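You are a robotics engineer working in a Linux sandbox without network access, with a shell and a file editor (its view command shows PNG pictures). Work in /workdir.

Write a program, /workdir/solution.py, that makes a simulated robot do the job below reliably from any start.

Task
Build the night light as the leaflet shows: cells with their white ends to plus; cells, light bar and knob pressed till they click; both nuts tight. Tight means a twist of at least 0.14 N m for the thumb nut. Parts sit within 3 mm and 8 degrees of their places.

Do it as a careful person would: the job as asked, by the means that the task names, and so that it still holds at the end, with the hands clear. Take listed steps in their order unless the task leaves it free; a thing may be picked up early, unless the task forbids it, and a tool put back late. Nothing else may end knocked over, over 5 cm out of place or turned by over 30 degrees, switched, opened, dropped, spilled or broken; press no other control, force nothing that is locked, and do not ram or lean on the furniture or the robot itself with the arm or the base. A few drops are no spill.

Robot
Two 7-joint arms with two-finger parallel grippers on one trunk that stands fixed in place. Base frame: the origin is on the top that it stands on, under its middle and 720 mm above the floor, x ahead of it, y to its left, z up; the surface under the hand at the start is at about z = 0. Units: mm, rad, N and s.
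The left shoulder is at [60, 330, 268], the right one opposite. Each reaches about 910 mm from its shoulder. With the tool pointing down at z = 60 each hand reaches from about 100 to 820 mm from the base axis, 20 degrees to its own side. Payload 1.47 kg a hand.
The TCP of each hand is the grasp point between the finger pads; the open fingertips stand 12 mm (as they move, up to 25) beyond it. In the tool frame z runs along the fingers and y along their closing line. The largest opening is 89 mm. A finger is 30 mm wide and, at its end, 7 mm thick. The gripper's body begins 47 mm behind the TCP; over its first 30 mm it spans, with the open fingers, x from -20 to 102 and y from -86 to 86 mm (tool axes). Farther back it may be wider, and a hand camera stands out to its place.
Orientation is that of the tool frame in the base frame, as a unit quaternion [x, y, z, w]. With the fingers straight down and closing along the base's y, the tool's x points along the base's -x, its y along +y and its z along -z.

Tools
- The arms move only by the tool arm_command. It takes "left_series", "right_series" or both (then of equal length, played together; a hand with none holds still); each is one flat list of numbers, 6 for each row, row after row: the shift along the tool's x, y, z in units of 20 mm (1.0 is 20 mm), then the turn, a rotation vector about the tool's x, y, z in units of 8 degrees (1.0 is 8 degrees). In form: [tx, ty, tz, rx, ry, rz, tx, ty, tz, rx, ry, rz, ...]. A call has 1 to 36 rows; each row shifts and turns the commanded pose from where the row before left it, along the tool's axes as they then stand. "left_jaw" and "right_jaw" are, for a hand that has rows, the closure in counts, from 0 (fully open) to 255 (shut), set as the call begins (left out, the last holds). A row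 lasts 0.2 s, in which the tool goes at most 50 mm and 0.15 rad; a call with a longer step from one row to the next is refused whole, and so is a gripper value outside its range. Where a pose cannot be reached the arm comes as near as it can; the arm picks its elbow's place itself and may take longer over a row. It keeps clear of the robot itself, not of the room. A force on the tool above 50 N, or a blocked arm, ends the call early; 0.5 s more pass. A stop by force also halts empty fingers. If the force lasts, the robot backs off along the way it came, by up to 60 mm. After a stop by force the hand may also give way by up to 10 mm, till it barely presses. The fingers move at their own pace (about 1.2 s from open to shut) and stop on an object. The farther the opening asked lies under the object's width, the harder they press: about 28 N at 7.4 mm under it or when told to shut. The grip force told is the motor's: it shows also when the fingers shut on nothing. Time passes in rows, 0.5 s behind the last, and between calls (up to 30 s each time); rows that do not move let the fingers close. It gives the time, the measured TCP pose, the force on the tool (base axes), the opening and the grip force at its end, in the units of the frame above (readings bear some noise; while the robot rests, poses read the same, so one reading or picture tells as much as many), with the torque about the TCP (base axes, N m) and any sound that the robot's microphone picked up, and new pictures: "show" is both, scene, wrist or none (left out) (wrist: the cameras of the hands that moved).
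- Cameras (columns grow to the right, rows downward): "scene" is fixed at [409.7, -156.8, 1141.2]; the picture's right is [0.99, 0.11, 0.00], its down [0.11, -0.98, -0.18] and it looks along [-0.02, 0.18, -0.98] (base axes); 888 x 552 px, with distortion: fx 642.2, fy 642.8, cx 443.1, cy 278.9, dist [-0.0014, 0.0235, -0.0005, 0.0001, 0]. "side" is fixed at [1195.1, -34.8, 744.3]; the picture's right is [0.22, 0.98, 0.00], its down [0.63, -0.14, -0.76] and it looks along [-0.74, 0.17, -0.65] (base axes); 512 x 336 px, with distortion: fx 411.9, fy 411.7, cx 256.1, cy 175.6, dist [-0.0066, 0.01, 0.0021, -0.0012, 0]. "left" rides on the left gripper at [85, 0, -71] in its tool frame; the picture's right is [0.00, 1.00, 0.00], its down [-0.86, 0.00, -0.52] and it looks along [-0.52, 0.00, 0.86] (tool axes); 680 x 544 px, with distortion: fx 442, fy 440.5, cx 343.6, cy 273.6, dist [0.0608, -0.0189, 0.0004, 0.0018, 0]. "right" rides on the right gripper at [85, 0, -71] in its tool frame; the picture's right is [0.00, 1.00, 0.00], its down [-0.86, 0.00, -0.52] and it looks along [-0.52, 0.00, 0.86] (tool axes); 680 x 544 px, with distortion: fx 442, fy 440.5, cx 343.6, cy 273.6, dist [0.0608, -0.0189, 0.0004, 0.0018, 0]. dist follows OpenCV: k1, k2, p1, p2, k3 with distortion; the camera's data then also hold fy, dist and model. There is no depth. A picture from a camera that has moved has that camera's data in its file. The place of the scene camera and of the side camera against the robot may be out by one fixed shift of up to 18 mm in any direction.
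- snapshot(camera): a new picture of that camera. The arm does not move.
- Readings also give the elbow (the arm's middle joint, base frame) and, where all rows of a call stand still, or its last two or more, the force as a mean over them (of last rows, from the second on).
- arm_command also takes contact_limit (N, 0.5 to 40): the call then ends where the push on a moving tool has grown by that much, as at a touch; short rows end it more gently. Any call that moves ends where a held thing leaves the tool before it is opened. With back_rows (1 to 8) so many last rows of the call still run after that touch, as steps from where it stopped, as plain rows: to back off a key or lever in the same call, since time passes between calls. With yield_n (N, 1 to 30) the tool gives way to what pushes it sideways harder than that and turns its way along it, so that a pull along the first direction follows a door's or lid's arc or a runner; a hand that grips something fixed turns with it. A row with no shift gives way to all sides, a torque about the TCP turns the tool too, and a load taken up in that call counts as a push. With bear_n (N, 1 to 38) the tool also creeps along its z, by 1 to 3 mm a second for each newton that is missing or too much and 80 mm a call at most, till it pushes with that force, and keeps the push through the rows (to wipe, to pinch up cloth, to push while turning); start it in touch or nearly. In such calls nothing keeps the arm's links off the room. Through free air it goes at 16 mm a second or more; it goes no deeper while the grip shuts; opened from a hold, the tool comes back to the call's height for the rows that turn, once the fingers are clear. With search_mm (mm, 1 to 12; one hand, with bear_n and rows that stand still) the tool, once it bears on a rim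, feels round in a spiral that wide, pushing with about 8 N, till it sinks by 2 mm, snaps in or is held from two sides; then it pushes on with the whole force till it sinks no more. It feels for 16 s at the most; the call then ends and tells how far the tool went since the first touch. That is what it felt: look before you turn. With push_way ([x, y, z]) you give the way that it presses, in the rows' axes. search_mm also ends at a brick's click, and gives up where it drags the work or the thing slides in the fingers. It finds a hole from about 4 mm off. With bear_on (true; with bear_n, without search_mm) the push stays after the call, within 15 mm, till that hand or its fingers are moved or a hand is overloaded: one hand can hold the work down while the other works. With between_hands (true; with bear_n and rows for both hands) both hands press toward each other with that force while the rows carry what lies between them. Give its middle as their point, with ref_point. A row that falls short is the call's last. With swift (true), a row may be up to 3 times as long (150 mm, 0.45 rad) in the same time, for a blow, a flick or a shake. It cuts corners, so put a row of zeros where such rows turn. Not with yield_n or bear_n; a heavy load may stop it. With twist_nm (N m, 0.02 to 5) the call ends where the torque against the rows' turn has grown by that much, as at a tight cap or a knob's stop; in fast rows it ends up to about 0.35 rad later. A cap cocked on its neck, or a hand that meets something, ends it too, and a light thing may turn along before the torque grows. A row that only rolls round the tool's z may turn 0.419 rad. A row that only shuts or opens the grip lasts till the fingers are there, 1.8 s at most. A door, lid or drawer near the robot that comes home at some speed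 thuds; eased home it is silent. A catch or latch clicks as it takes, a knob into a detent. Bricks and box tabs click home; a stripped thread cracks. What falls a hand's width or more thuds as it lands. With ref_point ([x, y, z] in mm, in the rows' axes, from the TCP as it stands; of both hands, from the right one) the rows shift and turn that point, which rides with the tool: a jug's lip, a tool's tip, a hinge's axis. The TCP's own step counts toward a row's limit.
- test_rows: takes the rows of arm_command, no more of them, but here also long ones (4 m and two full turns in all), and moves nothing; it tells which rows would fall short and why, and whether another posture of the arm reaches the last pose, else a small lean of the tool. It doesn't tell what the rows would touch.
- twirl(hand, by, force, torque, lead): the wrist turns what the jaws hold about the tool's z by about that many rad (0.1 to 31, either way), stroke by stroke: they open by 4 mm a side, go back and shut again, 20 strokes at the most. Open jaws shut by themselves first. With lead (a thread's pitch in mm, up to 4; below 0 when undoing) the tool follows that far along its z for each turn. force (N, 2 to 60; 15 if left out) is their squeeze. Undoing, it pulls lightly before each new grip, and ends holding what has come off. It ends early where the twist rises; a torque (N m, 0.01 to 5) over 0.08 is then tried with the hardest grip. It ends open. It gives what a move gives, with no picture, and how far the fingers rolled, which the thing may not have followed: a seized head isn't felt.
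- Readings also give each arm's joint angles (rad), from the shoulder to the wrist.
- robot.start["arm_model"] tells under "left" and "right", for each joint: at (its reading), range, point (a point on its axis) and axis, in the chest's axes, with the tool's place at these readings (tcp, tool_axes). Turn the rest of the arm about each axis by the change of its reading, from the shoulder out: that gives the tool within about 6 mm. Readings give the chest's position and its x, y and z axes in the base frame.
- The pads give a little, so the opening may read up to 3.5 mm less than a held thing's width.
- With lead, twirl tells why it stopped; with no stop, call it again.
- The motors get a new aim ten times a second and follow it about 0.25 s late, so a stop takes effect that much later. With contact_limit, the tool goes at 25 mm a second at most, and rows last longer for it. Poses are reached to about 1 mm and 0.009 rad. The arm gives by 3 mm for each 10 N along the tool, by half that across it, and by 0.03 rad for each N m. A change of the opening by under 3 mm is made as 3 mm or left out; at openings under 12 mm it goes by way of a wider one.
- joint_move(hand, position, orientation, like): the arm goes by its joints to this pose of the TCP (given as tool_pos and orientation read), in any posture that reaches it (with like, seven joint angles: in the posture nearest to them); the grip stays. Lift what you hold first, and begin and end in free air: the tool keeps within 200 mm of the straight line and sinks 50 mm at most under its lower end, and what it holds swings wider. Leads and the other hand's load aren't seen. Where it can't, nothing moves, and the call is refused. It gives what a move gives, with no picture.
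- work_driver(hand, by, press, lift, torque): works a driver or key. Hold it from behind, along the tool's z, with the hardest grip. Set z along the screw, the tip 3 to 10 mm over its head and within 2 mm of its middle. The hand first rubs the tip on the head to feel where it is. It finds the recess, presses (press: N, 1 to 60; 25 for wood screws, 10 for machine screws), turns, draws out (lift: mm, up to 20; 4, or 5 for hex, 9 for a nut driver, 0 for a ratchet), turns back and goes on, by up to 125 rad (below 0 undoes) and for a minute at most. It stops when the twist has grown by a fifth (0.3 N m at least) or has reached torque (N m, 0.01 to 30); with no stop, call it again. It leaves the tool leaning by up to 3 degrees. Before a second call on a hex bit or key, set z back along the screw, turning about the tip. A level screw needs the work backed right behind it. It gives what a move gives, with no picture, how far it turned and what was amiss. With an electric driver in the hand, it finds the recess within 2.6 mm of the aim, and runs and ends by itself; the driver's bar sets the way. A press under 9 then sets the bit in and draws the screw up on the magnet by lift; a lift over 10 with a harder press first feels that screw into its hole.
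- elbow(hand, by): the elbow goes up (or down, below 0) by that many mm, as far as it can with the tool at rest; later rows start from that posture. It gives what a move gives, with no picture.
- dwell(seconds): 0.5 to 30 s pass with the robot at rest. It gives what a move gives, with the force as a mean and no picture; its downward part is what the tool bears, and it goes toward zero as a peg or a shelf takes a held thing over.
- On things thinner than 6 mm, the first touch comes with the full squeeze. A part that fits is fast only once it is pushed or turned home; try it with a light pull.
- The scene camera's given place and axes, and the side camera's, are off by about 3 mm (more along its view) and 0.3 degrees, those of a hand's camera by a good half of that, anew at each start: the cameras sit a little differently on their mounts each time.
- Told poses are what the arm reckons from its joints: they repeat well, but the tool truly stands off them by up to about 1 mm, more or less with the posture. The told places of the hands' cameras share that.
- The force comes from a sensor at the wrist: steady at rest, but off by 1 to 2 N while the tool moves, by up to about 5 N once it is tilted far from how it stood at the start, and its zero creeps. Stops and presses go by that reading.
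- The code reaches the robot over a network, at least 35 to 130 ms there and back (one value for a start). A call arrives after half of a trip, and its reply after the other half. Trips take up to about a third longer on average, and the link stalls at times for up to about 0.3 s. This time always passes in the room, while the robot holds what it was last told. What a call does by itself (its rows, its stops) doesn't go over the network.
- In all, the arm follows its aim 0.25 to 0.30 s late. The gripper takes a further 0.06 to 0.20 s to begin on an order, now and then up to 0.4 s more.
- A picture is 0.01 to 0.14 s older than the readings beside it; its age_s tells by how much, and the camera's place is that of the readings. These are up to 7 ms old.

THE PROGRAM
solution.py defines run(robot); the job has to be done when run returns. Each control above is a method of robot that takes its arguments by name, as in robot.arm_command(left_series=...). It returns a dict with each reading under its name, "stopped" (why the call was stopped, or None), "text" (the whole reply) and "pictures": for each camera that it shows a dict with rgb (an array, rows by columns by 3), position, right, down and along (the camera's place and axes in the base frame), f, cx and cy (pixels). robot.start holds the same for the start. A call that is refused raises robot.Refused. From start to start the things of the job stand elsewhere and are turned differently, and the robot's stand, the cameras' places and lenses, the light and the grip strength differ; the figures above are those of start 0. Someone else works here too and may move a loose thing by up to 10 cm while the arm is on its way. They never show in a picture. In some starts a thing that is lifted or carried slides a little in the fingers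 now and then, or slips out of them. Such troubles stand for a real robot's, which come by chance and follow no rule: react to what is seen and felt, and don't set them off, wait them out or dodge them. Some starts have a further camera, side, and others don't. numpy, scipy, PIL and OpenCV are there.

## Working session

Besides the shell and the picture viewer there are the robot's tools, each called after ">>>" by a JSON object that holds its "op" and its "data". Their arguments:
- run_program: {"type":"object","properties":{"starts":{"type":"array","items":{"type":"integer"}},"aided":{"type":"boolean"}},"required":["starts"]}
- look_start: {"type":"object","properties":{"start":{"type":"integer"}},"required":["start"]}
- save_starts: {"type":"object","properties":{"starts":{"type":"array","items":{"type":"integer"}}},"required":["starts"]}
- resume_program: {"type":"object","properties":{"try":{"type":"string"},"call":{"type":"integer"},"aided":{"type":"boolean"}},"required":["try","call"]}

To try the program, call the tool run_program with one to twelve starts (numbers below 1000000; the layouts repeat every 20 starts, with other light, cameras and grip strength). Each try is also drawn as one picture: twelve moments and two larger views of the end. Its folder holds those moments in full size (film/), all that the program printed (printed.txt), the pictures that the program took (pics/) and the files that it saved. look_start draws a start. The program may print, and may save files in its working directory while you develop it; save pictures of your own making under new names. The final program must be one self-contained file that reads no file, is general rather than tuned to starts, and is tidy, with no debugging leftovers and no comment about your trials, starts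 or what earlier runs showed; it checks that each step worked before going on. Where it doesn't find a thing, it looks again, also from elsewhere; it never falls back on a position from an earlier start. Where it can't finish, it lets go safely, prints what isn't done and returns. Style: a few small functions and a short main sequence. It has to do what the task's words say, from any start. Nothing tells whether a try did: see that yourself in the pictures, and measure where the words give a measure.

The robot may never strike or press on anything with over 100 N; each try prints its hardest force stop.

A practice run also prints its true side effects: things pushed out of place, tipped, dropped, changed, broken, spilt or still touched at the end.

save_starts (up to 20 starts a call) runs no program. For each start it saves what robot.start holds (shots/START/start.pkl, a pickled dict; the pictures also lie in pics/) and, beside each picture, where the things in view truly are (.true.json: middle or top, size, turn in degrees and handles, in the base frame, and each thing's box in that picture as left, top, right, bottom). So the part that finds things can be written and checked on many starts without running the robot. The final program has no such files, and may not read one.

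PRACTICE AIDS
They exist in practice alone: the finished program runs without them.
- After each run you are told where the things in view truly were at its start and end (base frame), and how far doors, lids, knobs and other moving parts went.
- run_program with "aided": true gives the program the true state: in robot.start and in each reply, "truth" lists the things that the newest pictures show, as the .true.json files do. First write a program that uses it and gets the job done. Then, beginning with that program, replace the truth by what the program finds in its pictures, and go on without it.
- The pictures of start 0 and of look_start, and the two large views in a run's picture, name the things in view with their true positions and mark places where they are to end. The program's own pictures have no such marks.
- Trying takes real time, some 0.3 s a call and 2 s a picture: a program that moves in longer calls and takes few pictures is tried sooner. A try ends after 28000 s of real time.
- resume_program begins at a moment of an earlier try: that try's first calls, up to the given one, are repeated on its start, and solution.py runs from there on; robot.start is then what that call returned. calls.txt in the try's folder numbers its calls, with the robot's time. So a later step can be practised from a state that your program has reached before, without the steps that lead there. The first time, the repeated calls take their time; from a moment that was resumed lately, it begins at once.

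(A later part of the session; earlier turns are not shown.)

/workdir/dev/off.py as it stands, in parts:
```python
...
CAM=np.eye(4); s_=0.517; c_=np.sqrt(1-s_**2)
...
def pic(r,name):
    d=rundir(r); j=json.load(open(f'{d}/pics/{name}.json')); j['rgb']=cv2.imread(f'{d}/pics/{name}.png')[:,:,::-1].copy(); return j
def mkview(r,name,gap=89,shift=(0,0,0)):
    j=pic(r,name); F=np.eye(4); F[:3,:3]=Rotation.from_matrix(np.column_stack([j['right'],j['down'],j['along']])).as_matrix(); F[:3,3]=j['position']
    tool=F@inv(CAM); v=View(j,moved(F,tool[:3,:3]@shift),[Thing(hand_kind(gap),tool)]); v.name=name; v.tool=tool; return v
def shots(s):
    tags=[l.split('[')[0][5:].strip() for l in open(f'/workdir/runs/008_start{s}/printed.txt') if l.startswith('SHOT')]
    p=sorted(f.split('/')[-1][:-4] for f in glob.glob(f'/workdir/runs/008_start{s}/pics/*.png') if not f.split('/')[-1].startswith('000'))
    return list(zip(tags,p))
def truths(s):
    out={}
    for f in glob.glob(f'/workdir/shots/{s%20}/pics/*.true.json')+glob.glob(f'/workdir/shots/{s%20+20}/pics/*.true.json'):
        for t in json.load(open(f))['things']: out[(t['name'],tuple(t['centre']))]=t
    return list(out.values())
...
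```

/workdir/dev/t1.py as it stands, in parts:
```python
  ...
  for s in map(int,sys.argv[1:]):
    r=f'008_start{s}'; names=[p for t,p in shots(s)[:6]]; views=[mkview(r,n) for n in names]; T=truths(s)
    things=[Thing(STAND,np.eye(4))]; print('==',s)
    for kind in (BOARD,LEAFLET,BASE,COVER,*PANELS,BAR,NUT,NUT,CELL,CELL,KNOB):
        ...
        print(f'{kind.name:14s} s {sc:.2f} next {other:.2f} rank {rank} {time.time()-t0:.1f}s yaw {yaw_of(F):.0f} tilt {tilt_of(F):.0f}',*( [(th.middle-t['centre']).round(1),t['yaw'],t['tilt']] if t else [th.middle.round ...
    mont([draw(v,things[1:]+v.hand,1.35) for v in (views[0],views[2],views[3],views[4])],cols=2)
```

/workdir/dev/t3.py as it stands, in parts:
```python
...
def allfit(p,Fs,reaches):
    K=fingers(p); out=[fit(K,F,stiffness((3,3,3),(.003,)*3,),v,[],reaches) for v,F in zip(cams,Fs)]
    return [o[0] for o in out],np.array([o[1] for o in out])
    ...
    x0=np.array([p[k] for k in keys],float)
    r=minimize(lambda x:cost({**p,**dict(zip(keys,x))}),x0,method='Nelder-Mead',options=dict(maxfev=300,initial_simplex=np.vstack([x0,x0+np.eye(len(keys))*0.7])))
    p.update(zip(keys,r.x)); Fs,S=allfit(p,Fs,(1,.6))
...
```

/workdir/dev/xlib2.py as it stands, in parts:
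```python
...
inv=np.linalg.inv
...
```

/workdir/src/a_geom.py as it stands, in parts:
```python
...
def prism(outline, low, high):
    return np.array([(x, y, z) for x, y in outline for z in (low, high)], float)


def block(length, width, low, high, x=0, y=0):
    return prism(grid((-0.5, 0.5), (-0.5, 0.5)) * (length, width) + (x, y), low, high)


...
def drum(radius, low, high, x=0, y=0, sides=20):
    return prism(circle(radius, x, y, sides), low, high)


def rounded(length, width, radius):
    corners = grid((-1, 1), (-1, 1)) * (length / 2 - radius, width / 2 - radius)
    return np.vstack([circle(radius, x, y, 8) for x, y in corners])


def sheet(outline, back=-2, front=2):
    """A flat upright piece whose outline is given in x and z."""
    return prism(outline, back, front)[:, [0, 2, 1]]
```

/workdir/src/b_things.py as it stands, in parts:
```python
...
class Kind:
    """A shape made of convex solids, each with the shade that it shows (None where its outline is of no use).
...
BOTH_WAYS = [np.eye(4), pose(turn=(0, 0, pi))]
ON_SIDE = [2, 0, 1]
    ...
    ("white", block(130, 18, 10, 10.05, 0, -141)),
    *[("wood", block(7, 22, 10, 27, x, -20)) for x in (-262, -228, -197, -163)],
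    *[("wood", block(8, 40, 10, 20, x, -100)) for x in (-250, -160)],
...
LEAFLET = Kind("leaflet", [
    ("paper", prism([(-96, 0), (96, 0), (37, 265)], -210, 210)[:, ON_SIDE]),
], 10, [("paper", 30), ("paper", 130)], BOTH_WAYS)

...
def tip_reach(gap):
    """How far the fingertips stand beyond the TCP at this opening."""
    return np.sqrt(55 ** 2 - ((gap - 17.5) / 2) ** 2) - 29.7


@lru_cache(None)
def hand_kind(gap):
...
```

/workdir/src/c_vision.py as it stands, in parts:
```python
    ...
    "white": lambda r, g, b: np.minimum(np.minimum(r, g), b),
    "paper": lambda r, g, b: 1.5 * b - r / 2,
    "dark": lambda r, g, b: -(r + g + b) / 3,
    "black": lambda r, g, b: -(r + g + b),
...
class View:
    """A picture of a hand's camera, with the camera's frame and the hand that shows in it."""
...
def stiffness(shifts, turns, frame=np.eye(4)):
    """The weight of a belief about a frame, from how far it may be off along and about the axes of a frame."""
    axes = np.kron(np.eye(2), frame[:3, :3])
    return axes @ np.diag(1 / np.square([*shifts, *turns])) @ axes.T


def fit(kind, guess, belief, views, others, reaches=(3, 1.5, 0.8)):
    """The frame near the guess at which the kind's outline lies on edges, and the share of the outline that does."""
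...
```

View /workdir/v/a.png

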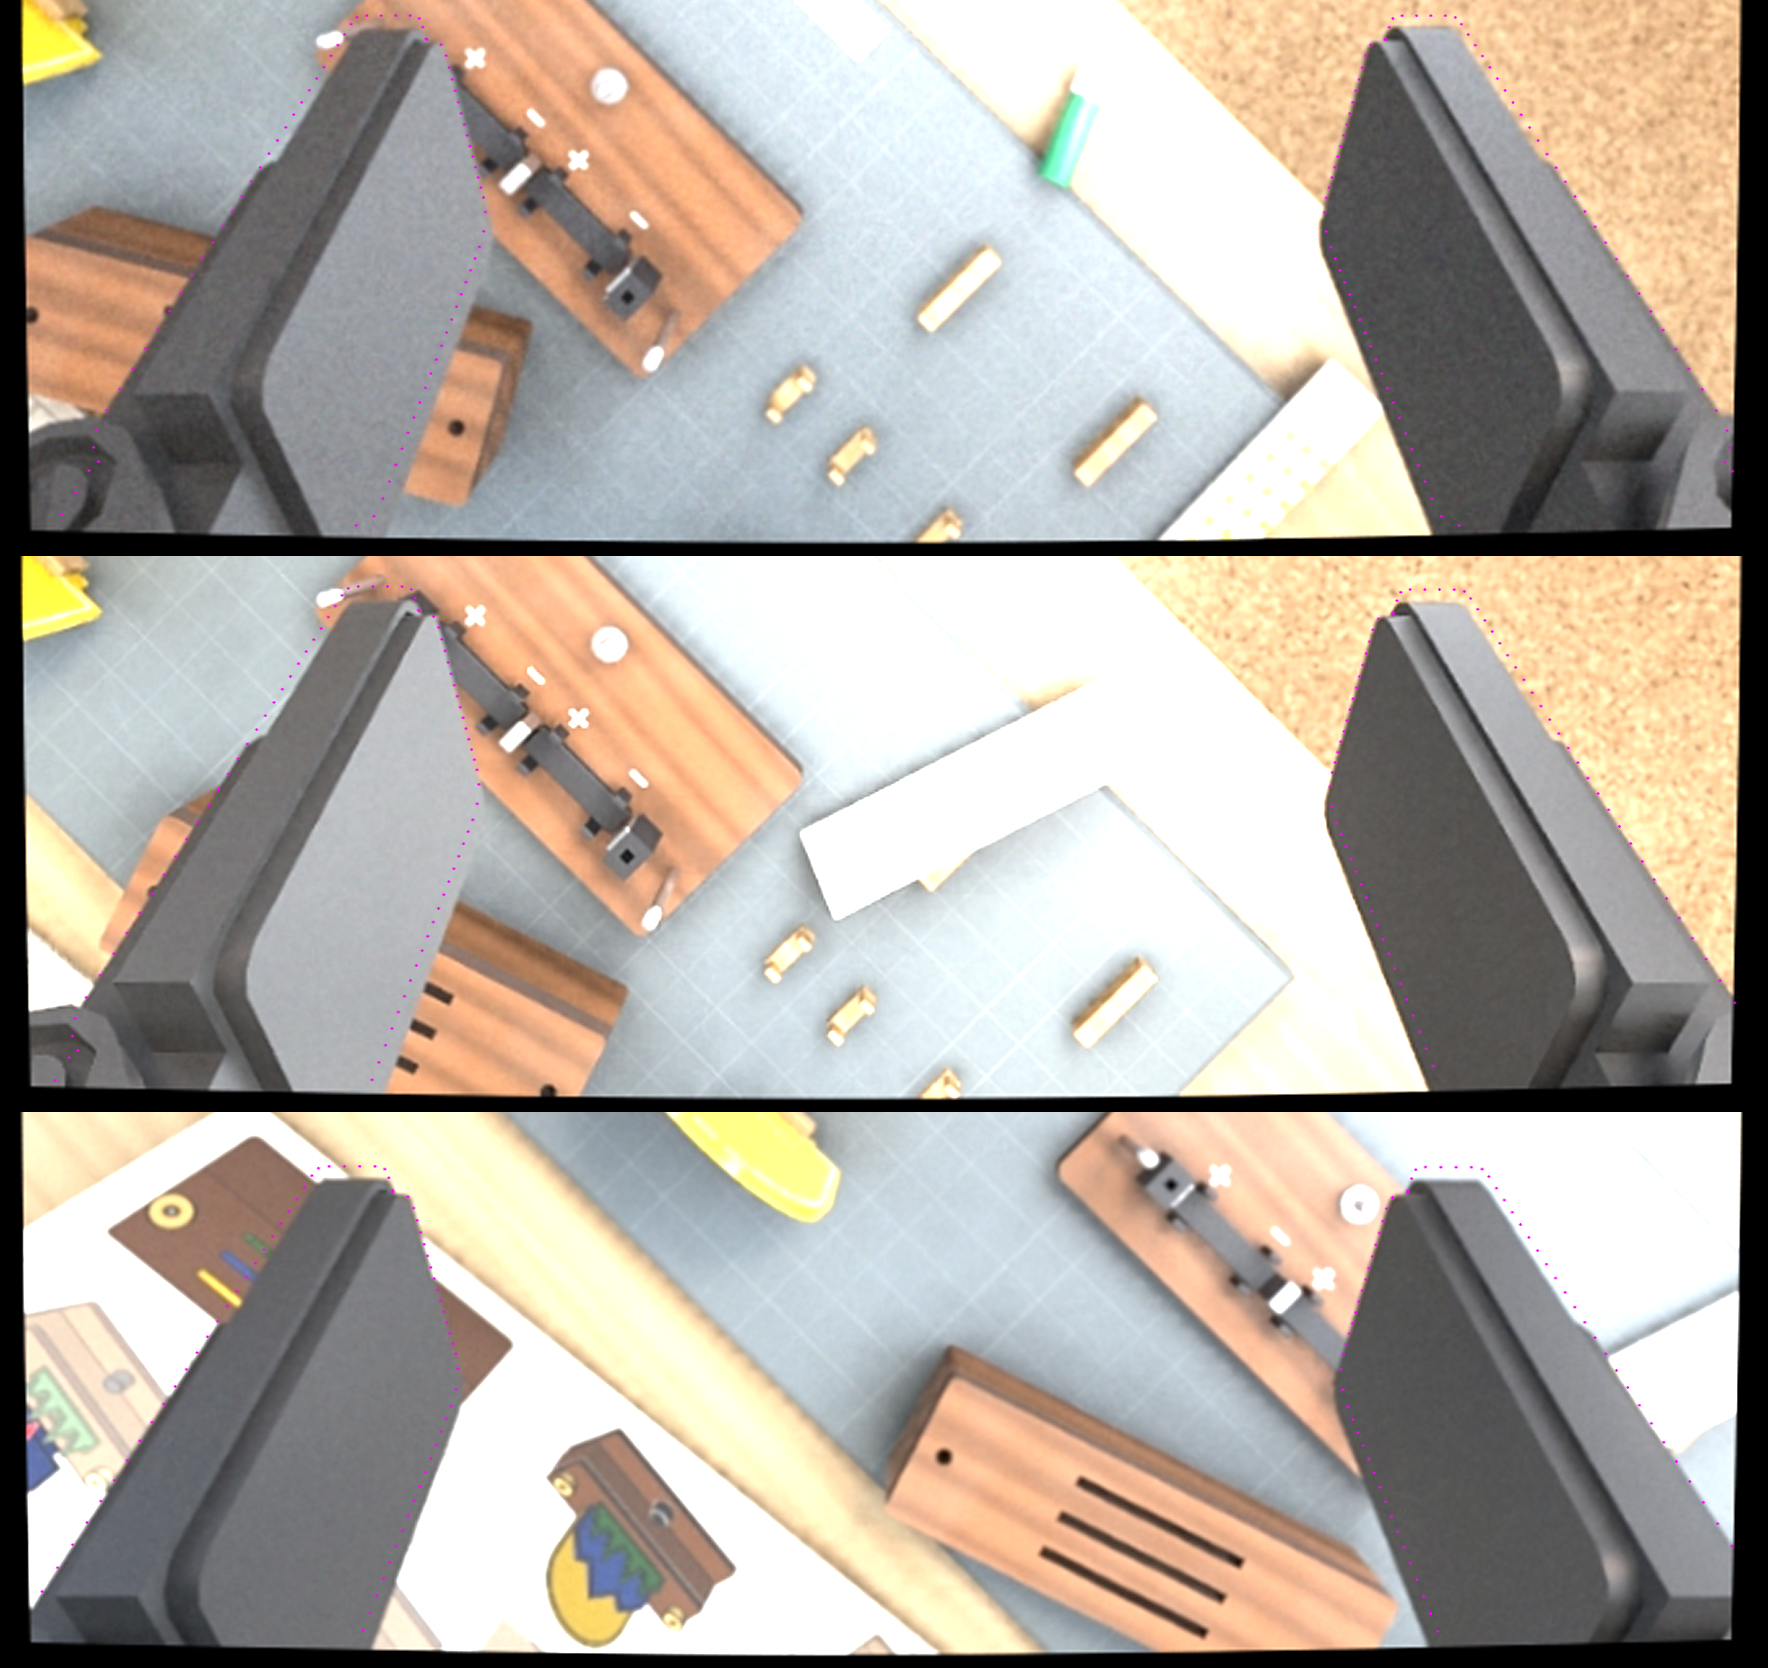

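```bash
cd /workdir; cat > dev/t5.py <<'E'
from off import *
v=View(pic('008_start45','010_right'),CAM.copy(),[])
def R(x,y): return np.array([(x-880)/4+460-.375,(y-856)/4+330-.375])
def L(x,y): return np.array([x/4-.375,(y-856)/4+330-.375])
def tri(l,r):
    d=[v.frame[:3,:3]@inv(v.lens)@[*q,1] for q in (l,r)]
    return d
pairs={'pad far apex':(L(713,1262),R(1095,1262)),'pad near tip':(L(633,950),R(1180,955)),'pad far bottom':(L(556,1682),R(1250,1675)),
'pad near a':(L(610,952),R(1200,955)),'pad near b':(L(315,1480),R(1505,1480)),
'plate top in':(L(590,926),R(1218,928)),'plate top out':(L(485,926),R(1318,928)),'plate out':(L(352,1138),R(1465,1148)),'rib a':(L(325,1158),R(1478,1152)),'rib b':(L(50,1570),R(1705,1475)),'plate rear in':(L(212,1547),R(1610,1548))}
for k,(l,r) in pairs.items():
    a,b=tri(l,r); d=(a*(1,-1,1)+b)/2; e=v.eye
    print(f'{k:15s}','y=44.45',(e+d*44.45/d[1]).round(1),'y=46.5',(e+d*46.5/d[1]).round(1),'x=15',(e+d*(15-85)/d[0]).round(1),'x=8',(e+d*(8-85)/d[0]).round(1))
E
python dev/t5.py
```

```text
pad far apex    y=44.45 [-11.4  44.4   8.1] y=46.5 [-15.8  46.5  11.7] x=15 [ 15.   32.3 -13.4] x=8 [ 8.  35.5 -7.7]
pad near tip    y=44.45 [14.8 44.4  9. ] y=46.5 [11.6 46.5 12.6] x=15 [15.  44.3  8.8] x=8 [ 8.  48.8 16.7]
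pad far bottom  y=44.45 [-12.4  44.4 -18.3] y=46.5 [-16.9  46.5 -15.9] x=15 [ 15.   31.9 -33. ] x=8 [  8.   35.1 -29.3]
pad near a      y=44.45 [16.7 44.4  6.7] y=46.5 [13.6 46.5 10.3] x=15 [15.  45.6  8.7] x=8 [ 8.  50.1 16.6]
pad near b      y=44.45 [ 17.1  44.4 -26.1] y=46.5 [ 14.   46.5 -24.1] x=15 [ 15.   45.8 -24.8] x=8 [  8.   50.4 -20.2]
plate top in    y=44.45 [19.6 44.4  5.7] y=46.5 [16.6 46.5  9.2] x=15 [15.  47.6 11.1] x=8 [ 8.  52.4 19.2]
plate top out   y=44.45 [27.1 44.4 -3.1] y=46.5 [24.4 46.5  0.1] x=15 [15.  53.8 11.1] x=8 [ 8.  59.1 19.2]
plate out       y=44.45 [ 27.   44.4 -17. ] y=46.5 [ 24.3  46.5 -14.5] x=15 [15.  53.6 -5.9] x=8 [ 8.  59.   0.5]
rib a           y=44.45 [ 27.6  44.4 -18.2] y=46.5 [ 25.   46.5 -15.8] x=15 [15.  54.2 -6.7] x=8 [ 8.  59.7 -0.4]
rib b           y=44.45 [ 27.9  44.4 -34.8] y=46.5 [ 25.3  46.5 -33.1] x=15 [ 15.   54.5 -26.7] x=8 [  8.   60.  -22.3]
plate rear in   y=44.45 [ 20.9  44.4 -31.4] y=46.5 [ 17.9  46.5 -29.5] x=15 [ 15.   48.5 -27.8] x=8 [  8.   53.4 -23.5]
```

```bash
cd /workdir; sed -i "s/^p=dict(dh=0.*/p=dict(dh=1.2,wp=30,rp=3,zp=-1.3,w=32,r=3,z=-.5,t=7.3,t0=1.8,wr=16,zr=-12.5,tr=14.2)/" dev/t3.py; sed -i 's/stiffness((3,3,3),(.003,)\*3,)/stiffness((3,3,3),(1e-5,)*3,)/; s/np.eye(len(keys))\*0.7/np.eye(len(keys))*0.3/' dev/t3.py; time python dev/t3.py
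```

```text
0 mean [-2.21  0.49  2.97] std [1.44 0.77 2.06] supp [0.71 0.74 0.79] 0.346 {'dh': 1.2, 'wp': 30.0, 'rp': 3.0, 'zp': -1.3, 'w': 32.0, 'r': 3.0, 'z': -0.5, 't': 7.3, 't0': 1.8, 'wr': 16.0, 'zr': -12.5, 'tr': 14.2}
1 mean [-2.19  0.5   2.99] std [1.44 0.77 2.06] supp [0.74 0.76 0.81] 0.287 {'dh': 1.16, 'wp': 30.25, 'rp': 2.9, 'zp': -1.48, 'w': 32.0, 'r': 2.92, 'z': -0.42, 't': 7.31, 't0': 1.76, 'wr': 16.19, 'zr': -12.3, 'tr': 14.21}
2 mean [-2.2   0.5   2.99] std [1.44 0.77 2.06] supp [0.75 0.77 0.81] 0.287 {'dh': 1.16, 'wp': 30.24, 'rp': 2.92, 'zp': -1.46, 'w': 32.0, 'r': 2.94, 'z': -0.43, 't': 7.31, 't0': 1.76, 'wr': 16.2, 'zr': -12.28, 'tr': 14.21}
3 mean [-2.21  0.5   3.  ] std [1.44 0.77 2.06] supp [0.76 0.77 0.81] 0.286 {'dh': 1.17, 'wp': 30.26, 'rp': 2.95, 'zp': -1.47, 'w': 32.0, 'r': 2.93, 'z': -0.43, 't': 7.31, 't0': 1.73, 'wr': 16.2, 'zr': -12.03, 'tr': 14.2}
real	0m39.432s
user	0m39.158s
sys	0m0.389s
```

View /workdir/v/a.png

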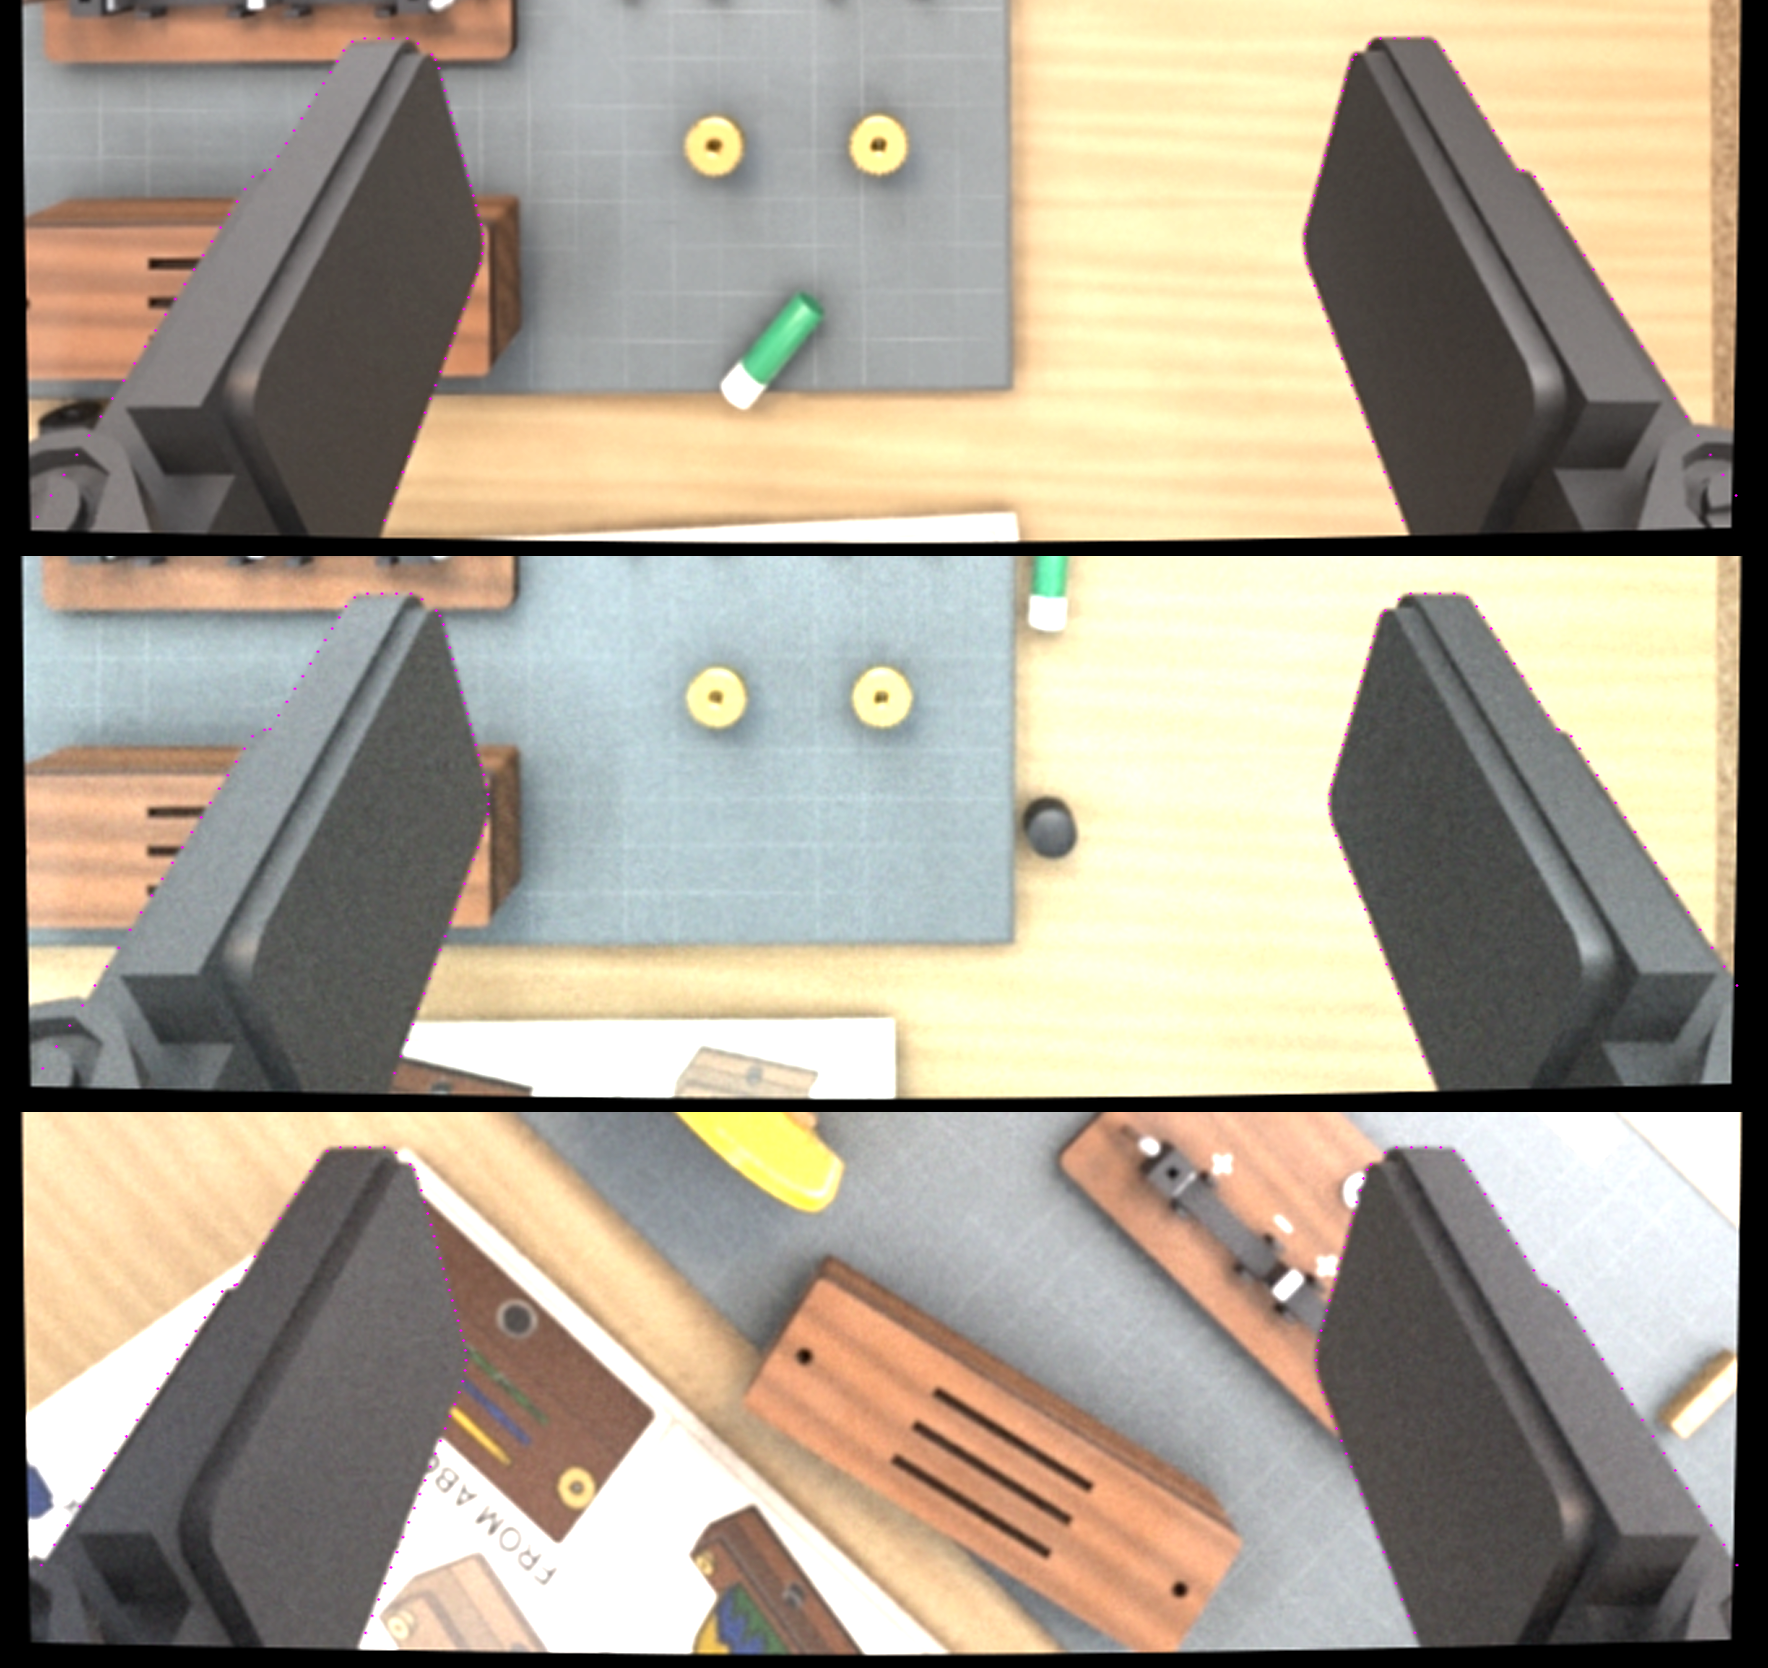

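```bash
cd /workdir; python - <<'E'
s=open('src/b_things.py').read()
s=s.replace('(-262, -228, -197, -163)','(-262, -228, -182, -148)')
s=s.replace('''    ("paper", prism([(-96, 0), (96, 0), (37, 265)], -210, 210)[:, ON_SIDE]),
], 10, [("paper", 30), ("paper", 130)], BOTH_WAYS)''','''    ("grey", prism([(-96, 0), (96, 0), (37, 265)], -210, 210)[:, ON_SIDE]),
], 10, [("grey", 30), ("grey", 130)], BOTH_WAYS)''')
i=s.index('@lru_cache')
s=s[:i]+'''def mirrored(solids):
    return [(shade, corners * (1, side, 1)) for shade, corners in solids for side in (-1, 1)]


OPEN = 88.9
OPEN_FINGERS = Kind("fingers", mirrored([
    ("dark", sheet(rounded(29.5, 34, 2.9) + (0, -5.5), 44.45, 46.4)),
    ("dark", sheet(rounded(31.2, 44, 2.9) + (0, -9.5), 46.15, 51.55)),
    ("dark", block(15.8, 6, -48, 1.2, 0, 55.25)),
]), 1.5)


@lru_cache(None)
def hand_kind(gap):
    """The gripper and its camera at this opening, in the tool frame."""
    tip, half = tip_reach(gap), gap / 2
    finger = np.vstack([sheet(rounded(31, 39, 3) + (0, tip - 19.3), half, half + 7),
                        block(16, 14, tip - 11, tip - 11, 0, half + 7), block(20, 20, tip - 62, tip - 55, 0, half + 22)])
    knuckles = block(32, half + 42, -90, tip - 58, 0, half / 2 + 21)
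    body = [block(58, 100, -160, -47, 8.5), block(72, 36, -105, -53, 66), block(40, 80, -125, -83, -38),
            drum(50, -260, -160, sides=12)]
    return Kind("hand", mirrored([("dark", finger), (None, knuckles)]) + [(None, corners) for corners in body], 3)
'''
open('src/b_things.py','w').write(s)
s=open('src/c_vision.py').read()
s=s.replace('''    "paper": lambda r, g, b: 1.5 * b - r / 2,
''','')
open('src/c_vision.py','w').write(s)
E
cat >> dev/off.py <<'E'
def calib(r,names):
    vs=[View(pic(r,n),CAM.copy(),[]) for n in names]
    F,s=fit(OPEN_FINGERS,np.eye(4),stiffness((3,3,3),(1e-5,)*3),vs,[],(5,4,3,2,1,.6))
    return -F[:3,3],s
def load(s):
    r=f'008_start{s}'; sh=shots(s); cal={c:calib(r,[p for t,p in sh[:6] if c in p]) for c in ('left','right')}
    return [(t,mkview(r,p,shift=cal[p[4:]][0])) for t,p in sh],cal
E
python - <<'E'
s=open('/workdir/dev/t1.py').read()
s=s.replace("r=f'008_start{s}'; names=[p for t,p in shots(s)[:6]]; views=[mkview(r,n) for n in names]; T=truths(s)","al,cal=load(s); views=[v for t,v in al[:6]]; T=truths(s)")
s=s.replace("print('==',s)","print('==',s,{k:(v[0].round(1),round(v[1],2)) for k,v in cal.items()})")
s=s.replace("things[1:]+v.hand","things[1:]")
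open('/workdir/dev/t1.py','w').write(s)
E
python dev/t1.py 41
```

```text
== 41 {'left': (array([-1.6, -1.8,  1.3]), np.float64(0.76)), 'right': (array([-1.7, -0.5,  1.9]), np.float64(0.86))}
board          s 0.40 next 0.28 rank 0 0.8s yaw 90 tilt 0 [ 0.1  1.3 -0.5] 90.0 0
leaflet        s 0.29 next 0.27 rank 0 0.5s yaw -176 tilt 0 [-105.8 -141.4   -0.5] 94.0 0
base           s 0.50 next 0.07 rank 1 2.1s yaw 90 tilt 0 [-0.2  0.8  0. ] 90.0 0
cover          s 0.60 next 0.38 rank 0 1.6s yaw 80 tilt 0 [-0.3  0.3 -0.2] -100.0 0
forest panel   s 0.60 next 0.50 rank 0 2.1s yaw 90 tilt 2 [ 0.1  6.2 -0. ] 90.0 0
mountain panel s 0.47 next 0.39 rank 0 2.4s yaw 93 tilt 3 [-3.2 -1.4 -0.6] 90.0 0
sun panel      s 0.38 next 0.36 rank 3 1.8s yaw 91 tilt 0 [-175.6 -379.6  -10. ] 90.0 1
light bar      s 0.54 next 0.30 rank 1 1.8s yaw 162 tilt 2 [0.3 1.2 1.9] 162.0 1
thumb nut      s 0.54 next 0.51 rank 0 0.3s yaw -3 tilt 0 [0.4 1.  1.5] 90.0 0
thumb nut      s 0.51 next 0.21 rank 0 0.2s yaw -1 tilt 0 [0.2 0.8 1.6] 90.0 0
cell           s 0.58 next 0.56 rank 1 3.5s yaw 178 tilt 6 [-0.3  1.4  2.6] 178.0 0
cell           s 0.56 next 0.33 rank 0 3.5s yaw 126 tilt 4 [0.1 1.  0.8] 126.0 18
knob           s 0.52 next 0.49 rank 1 1.1s yaw -84 tilt 86 [-257.1  296.1   -6.5] 8.0 0
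```

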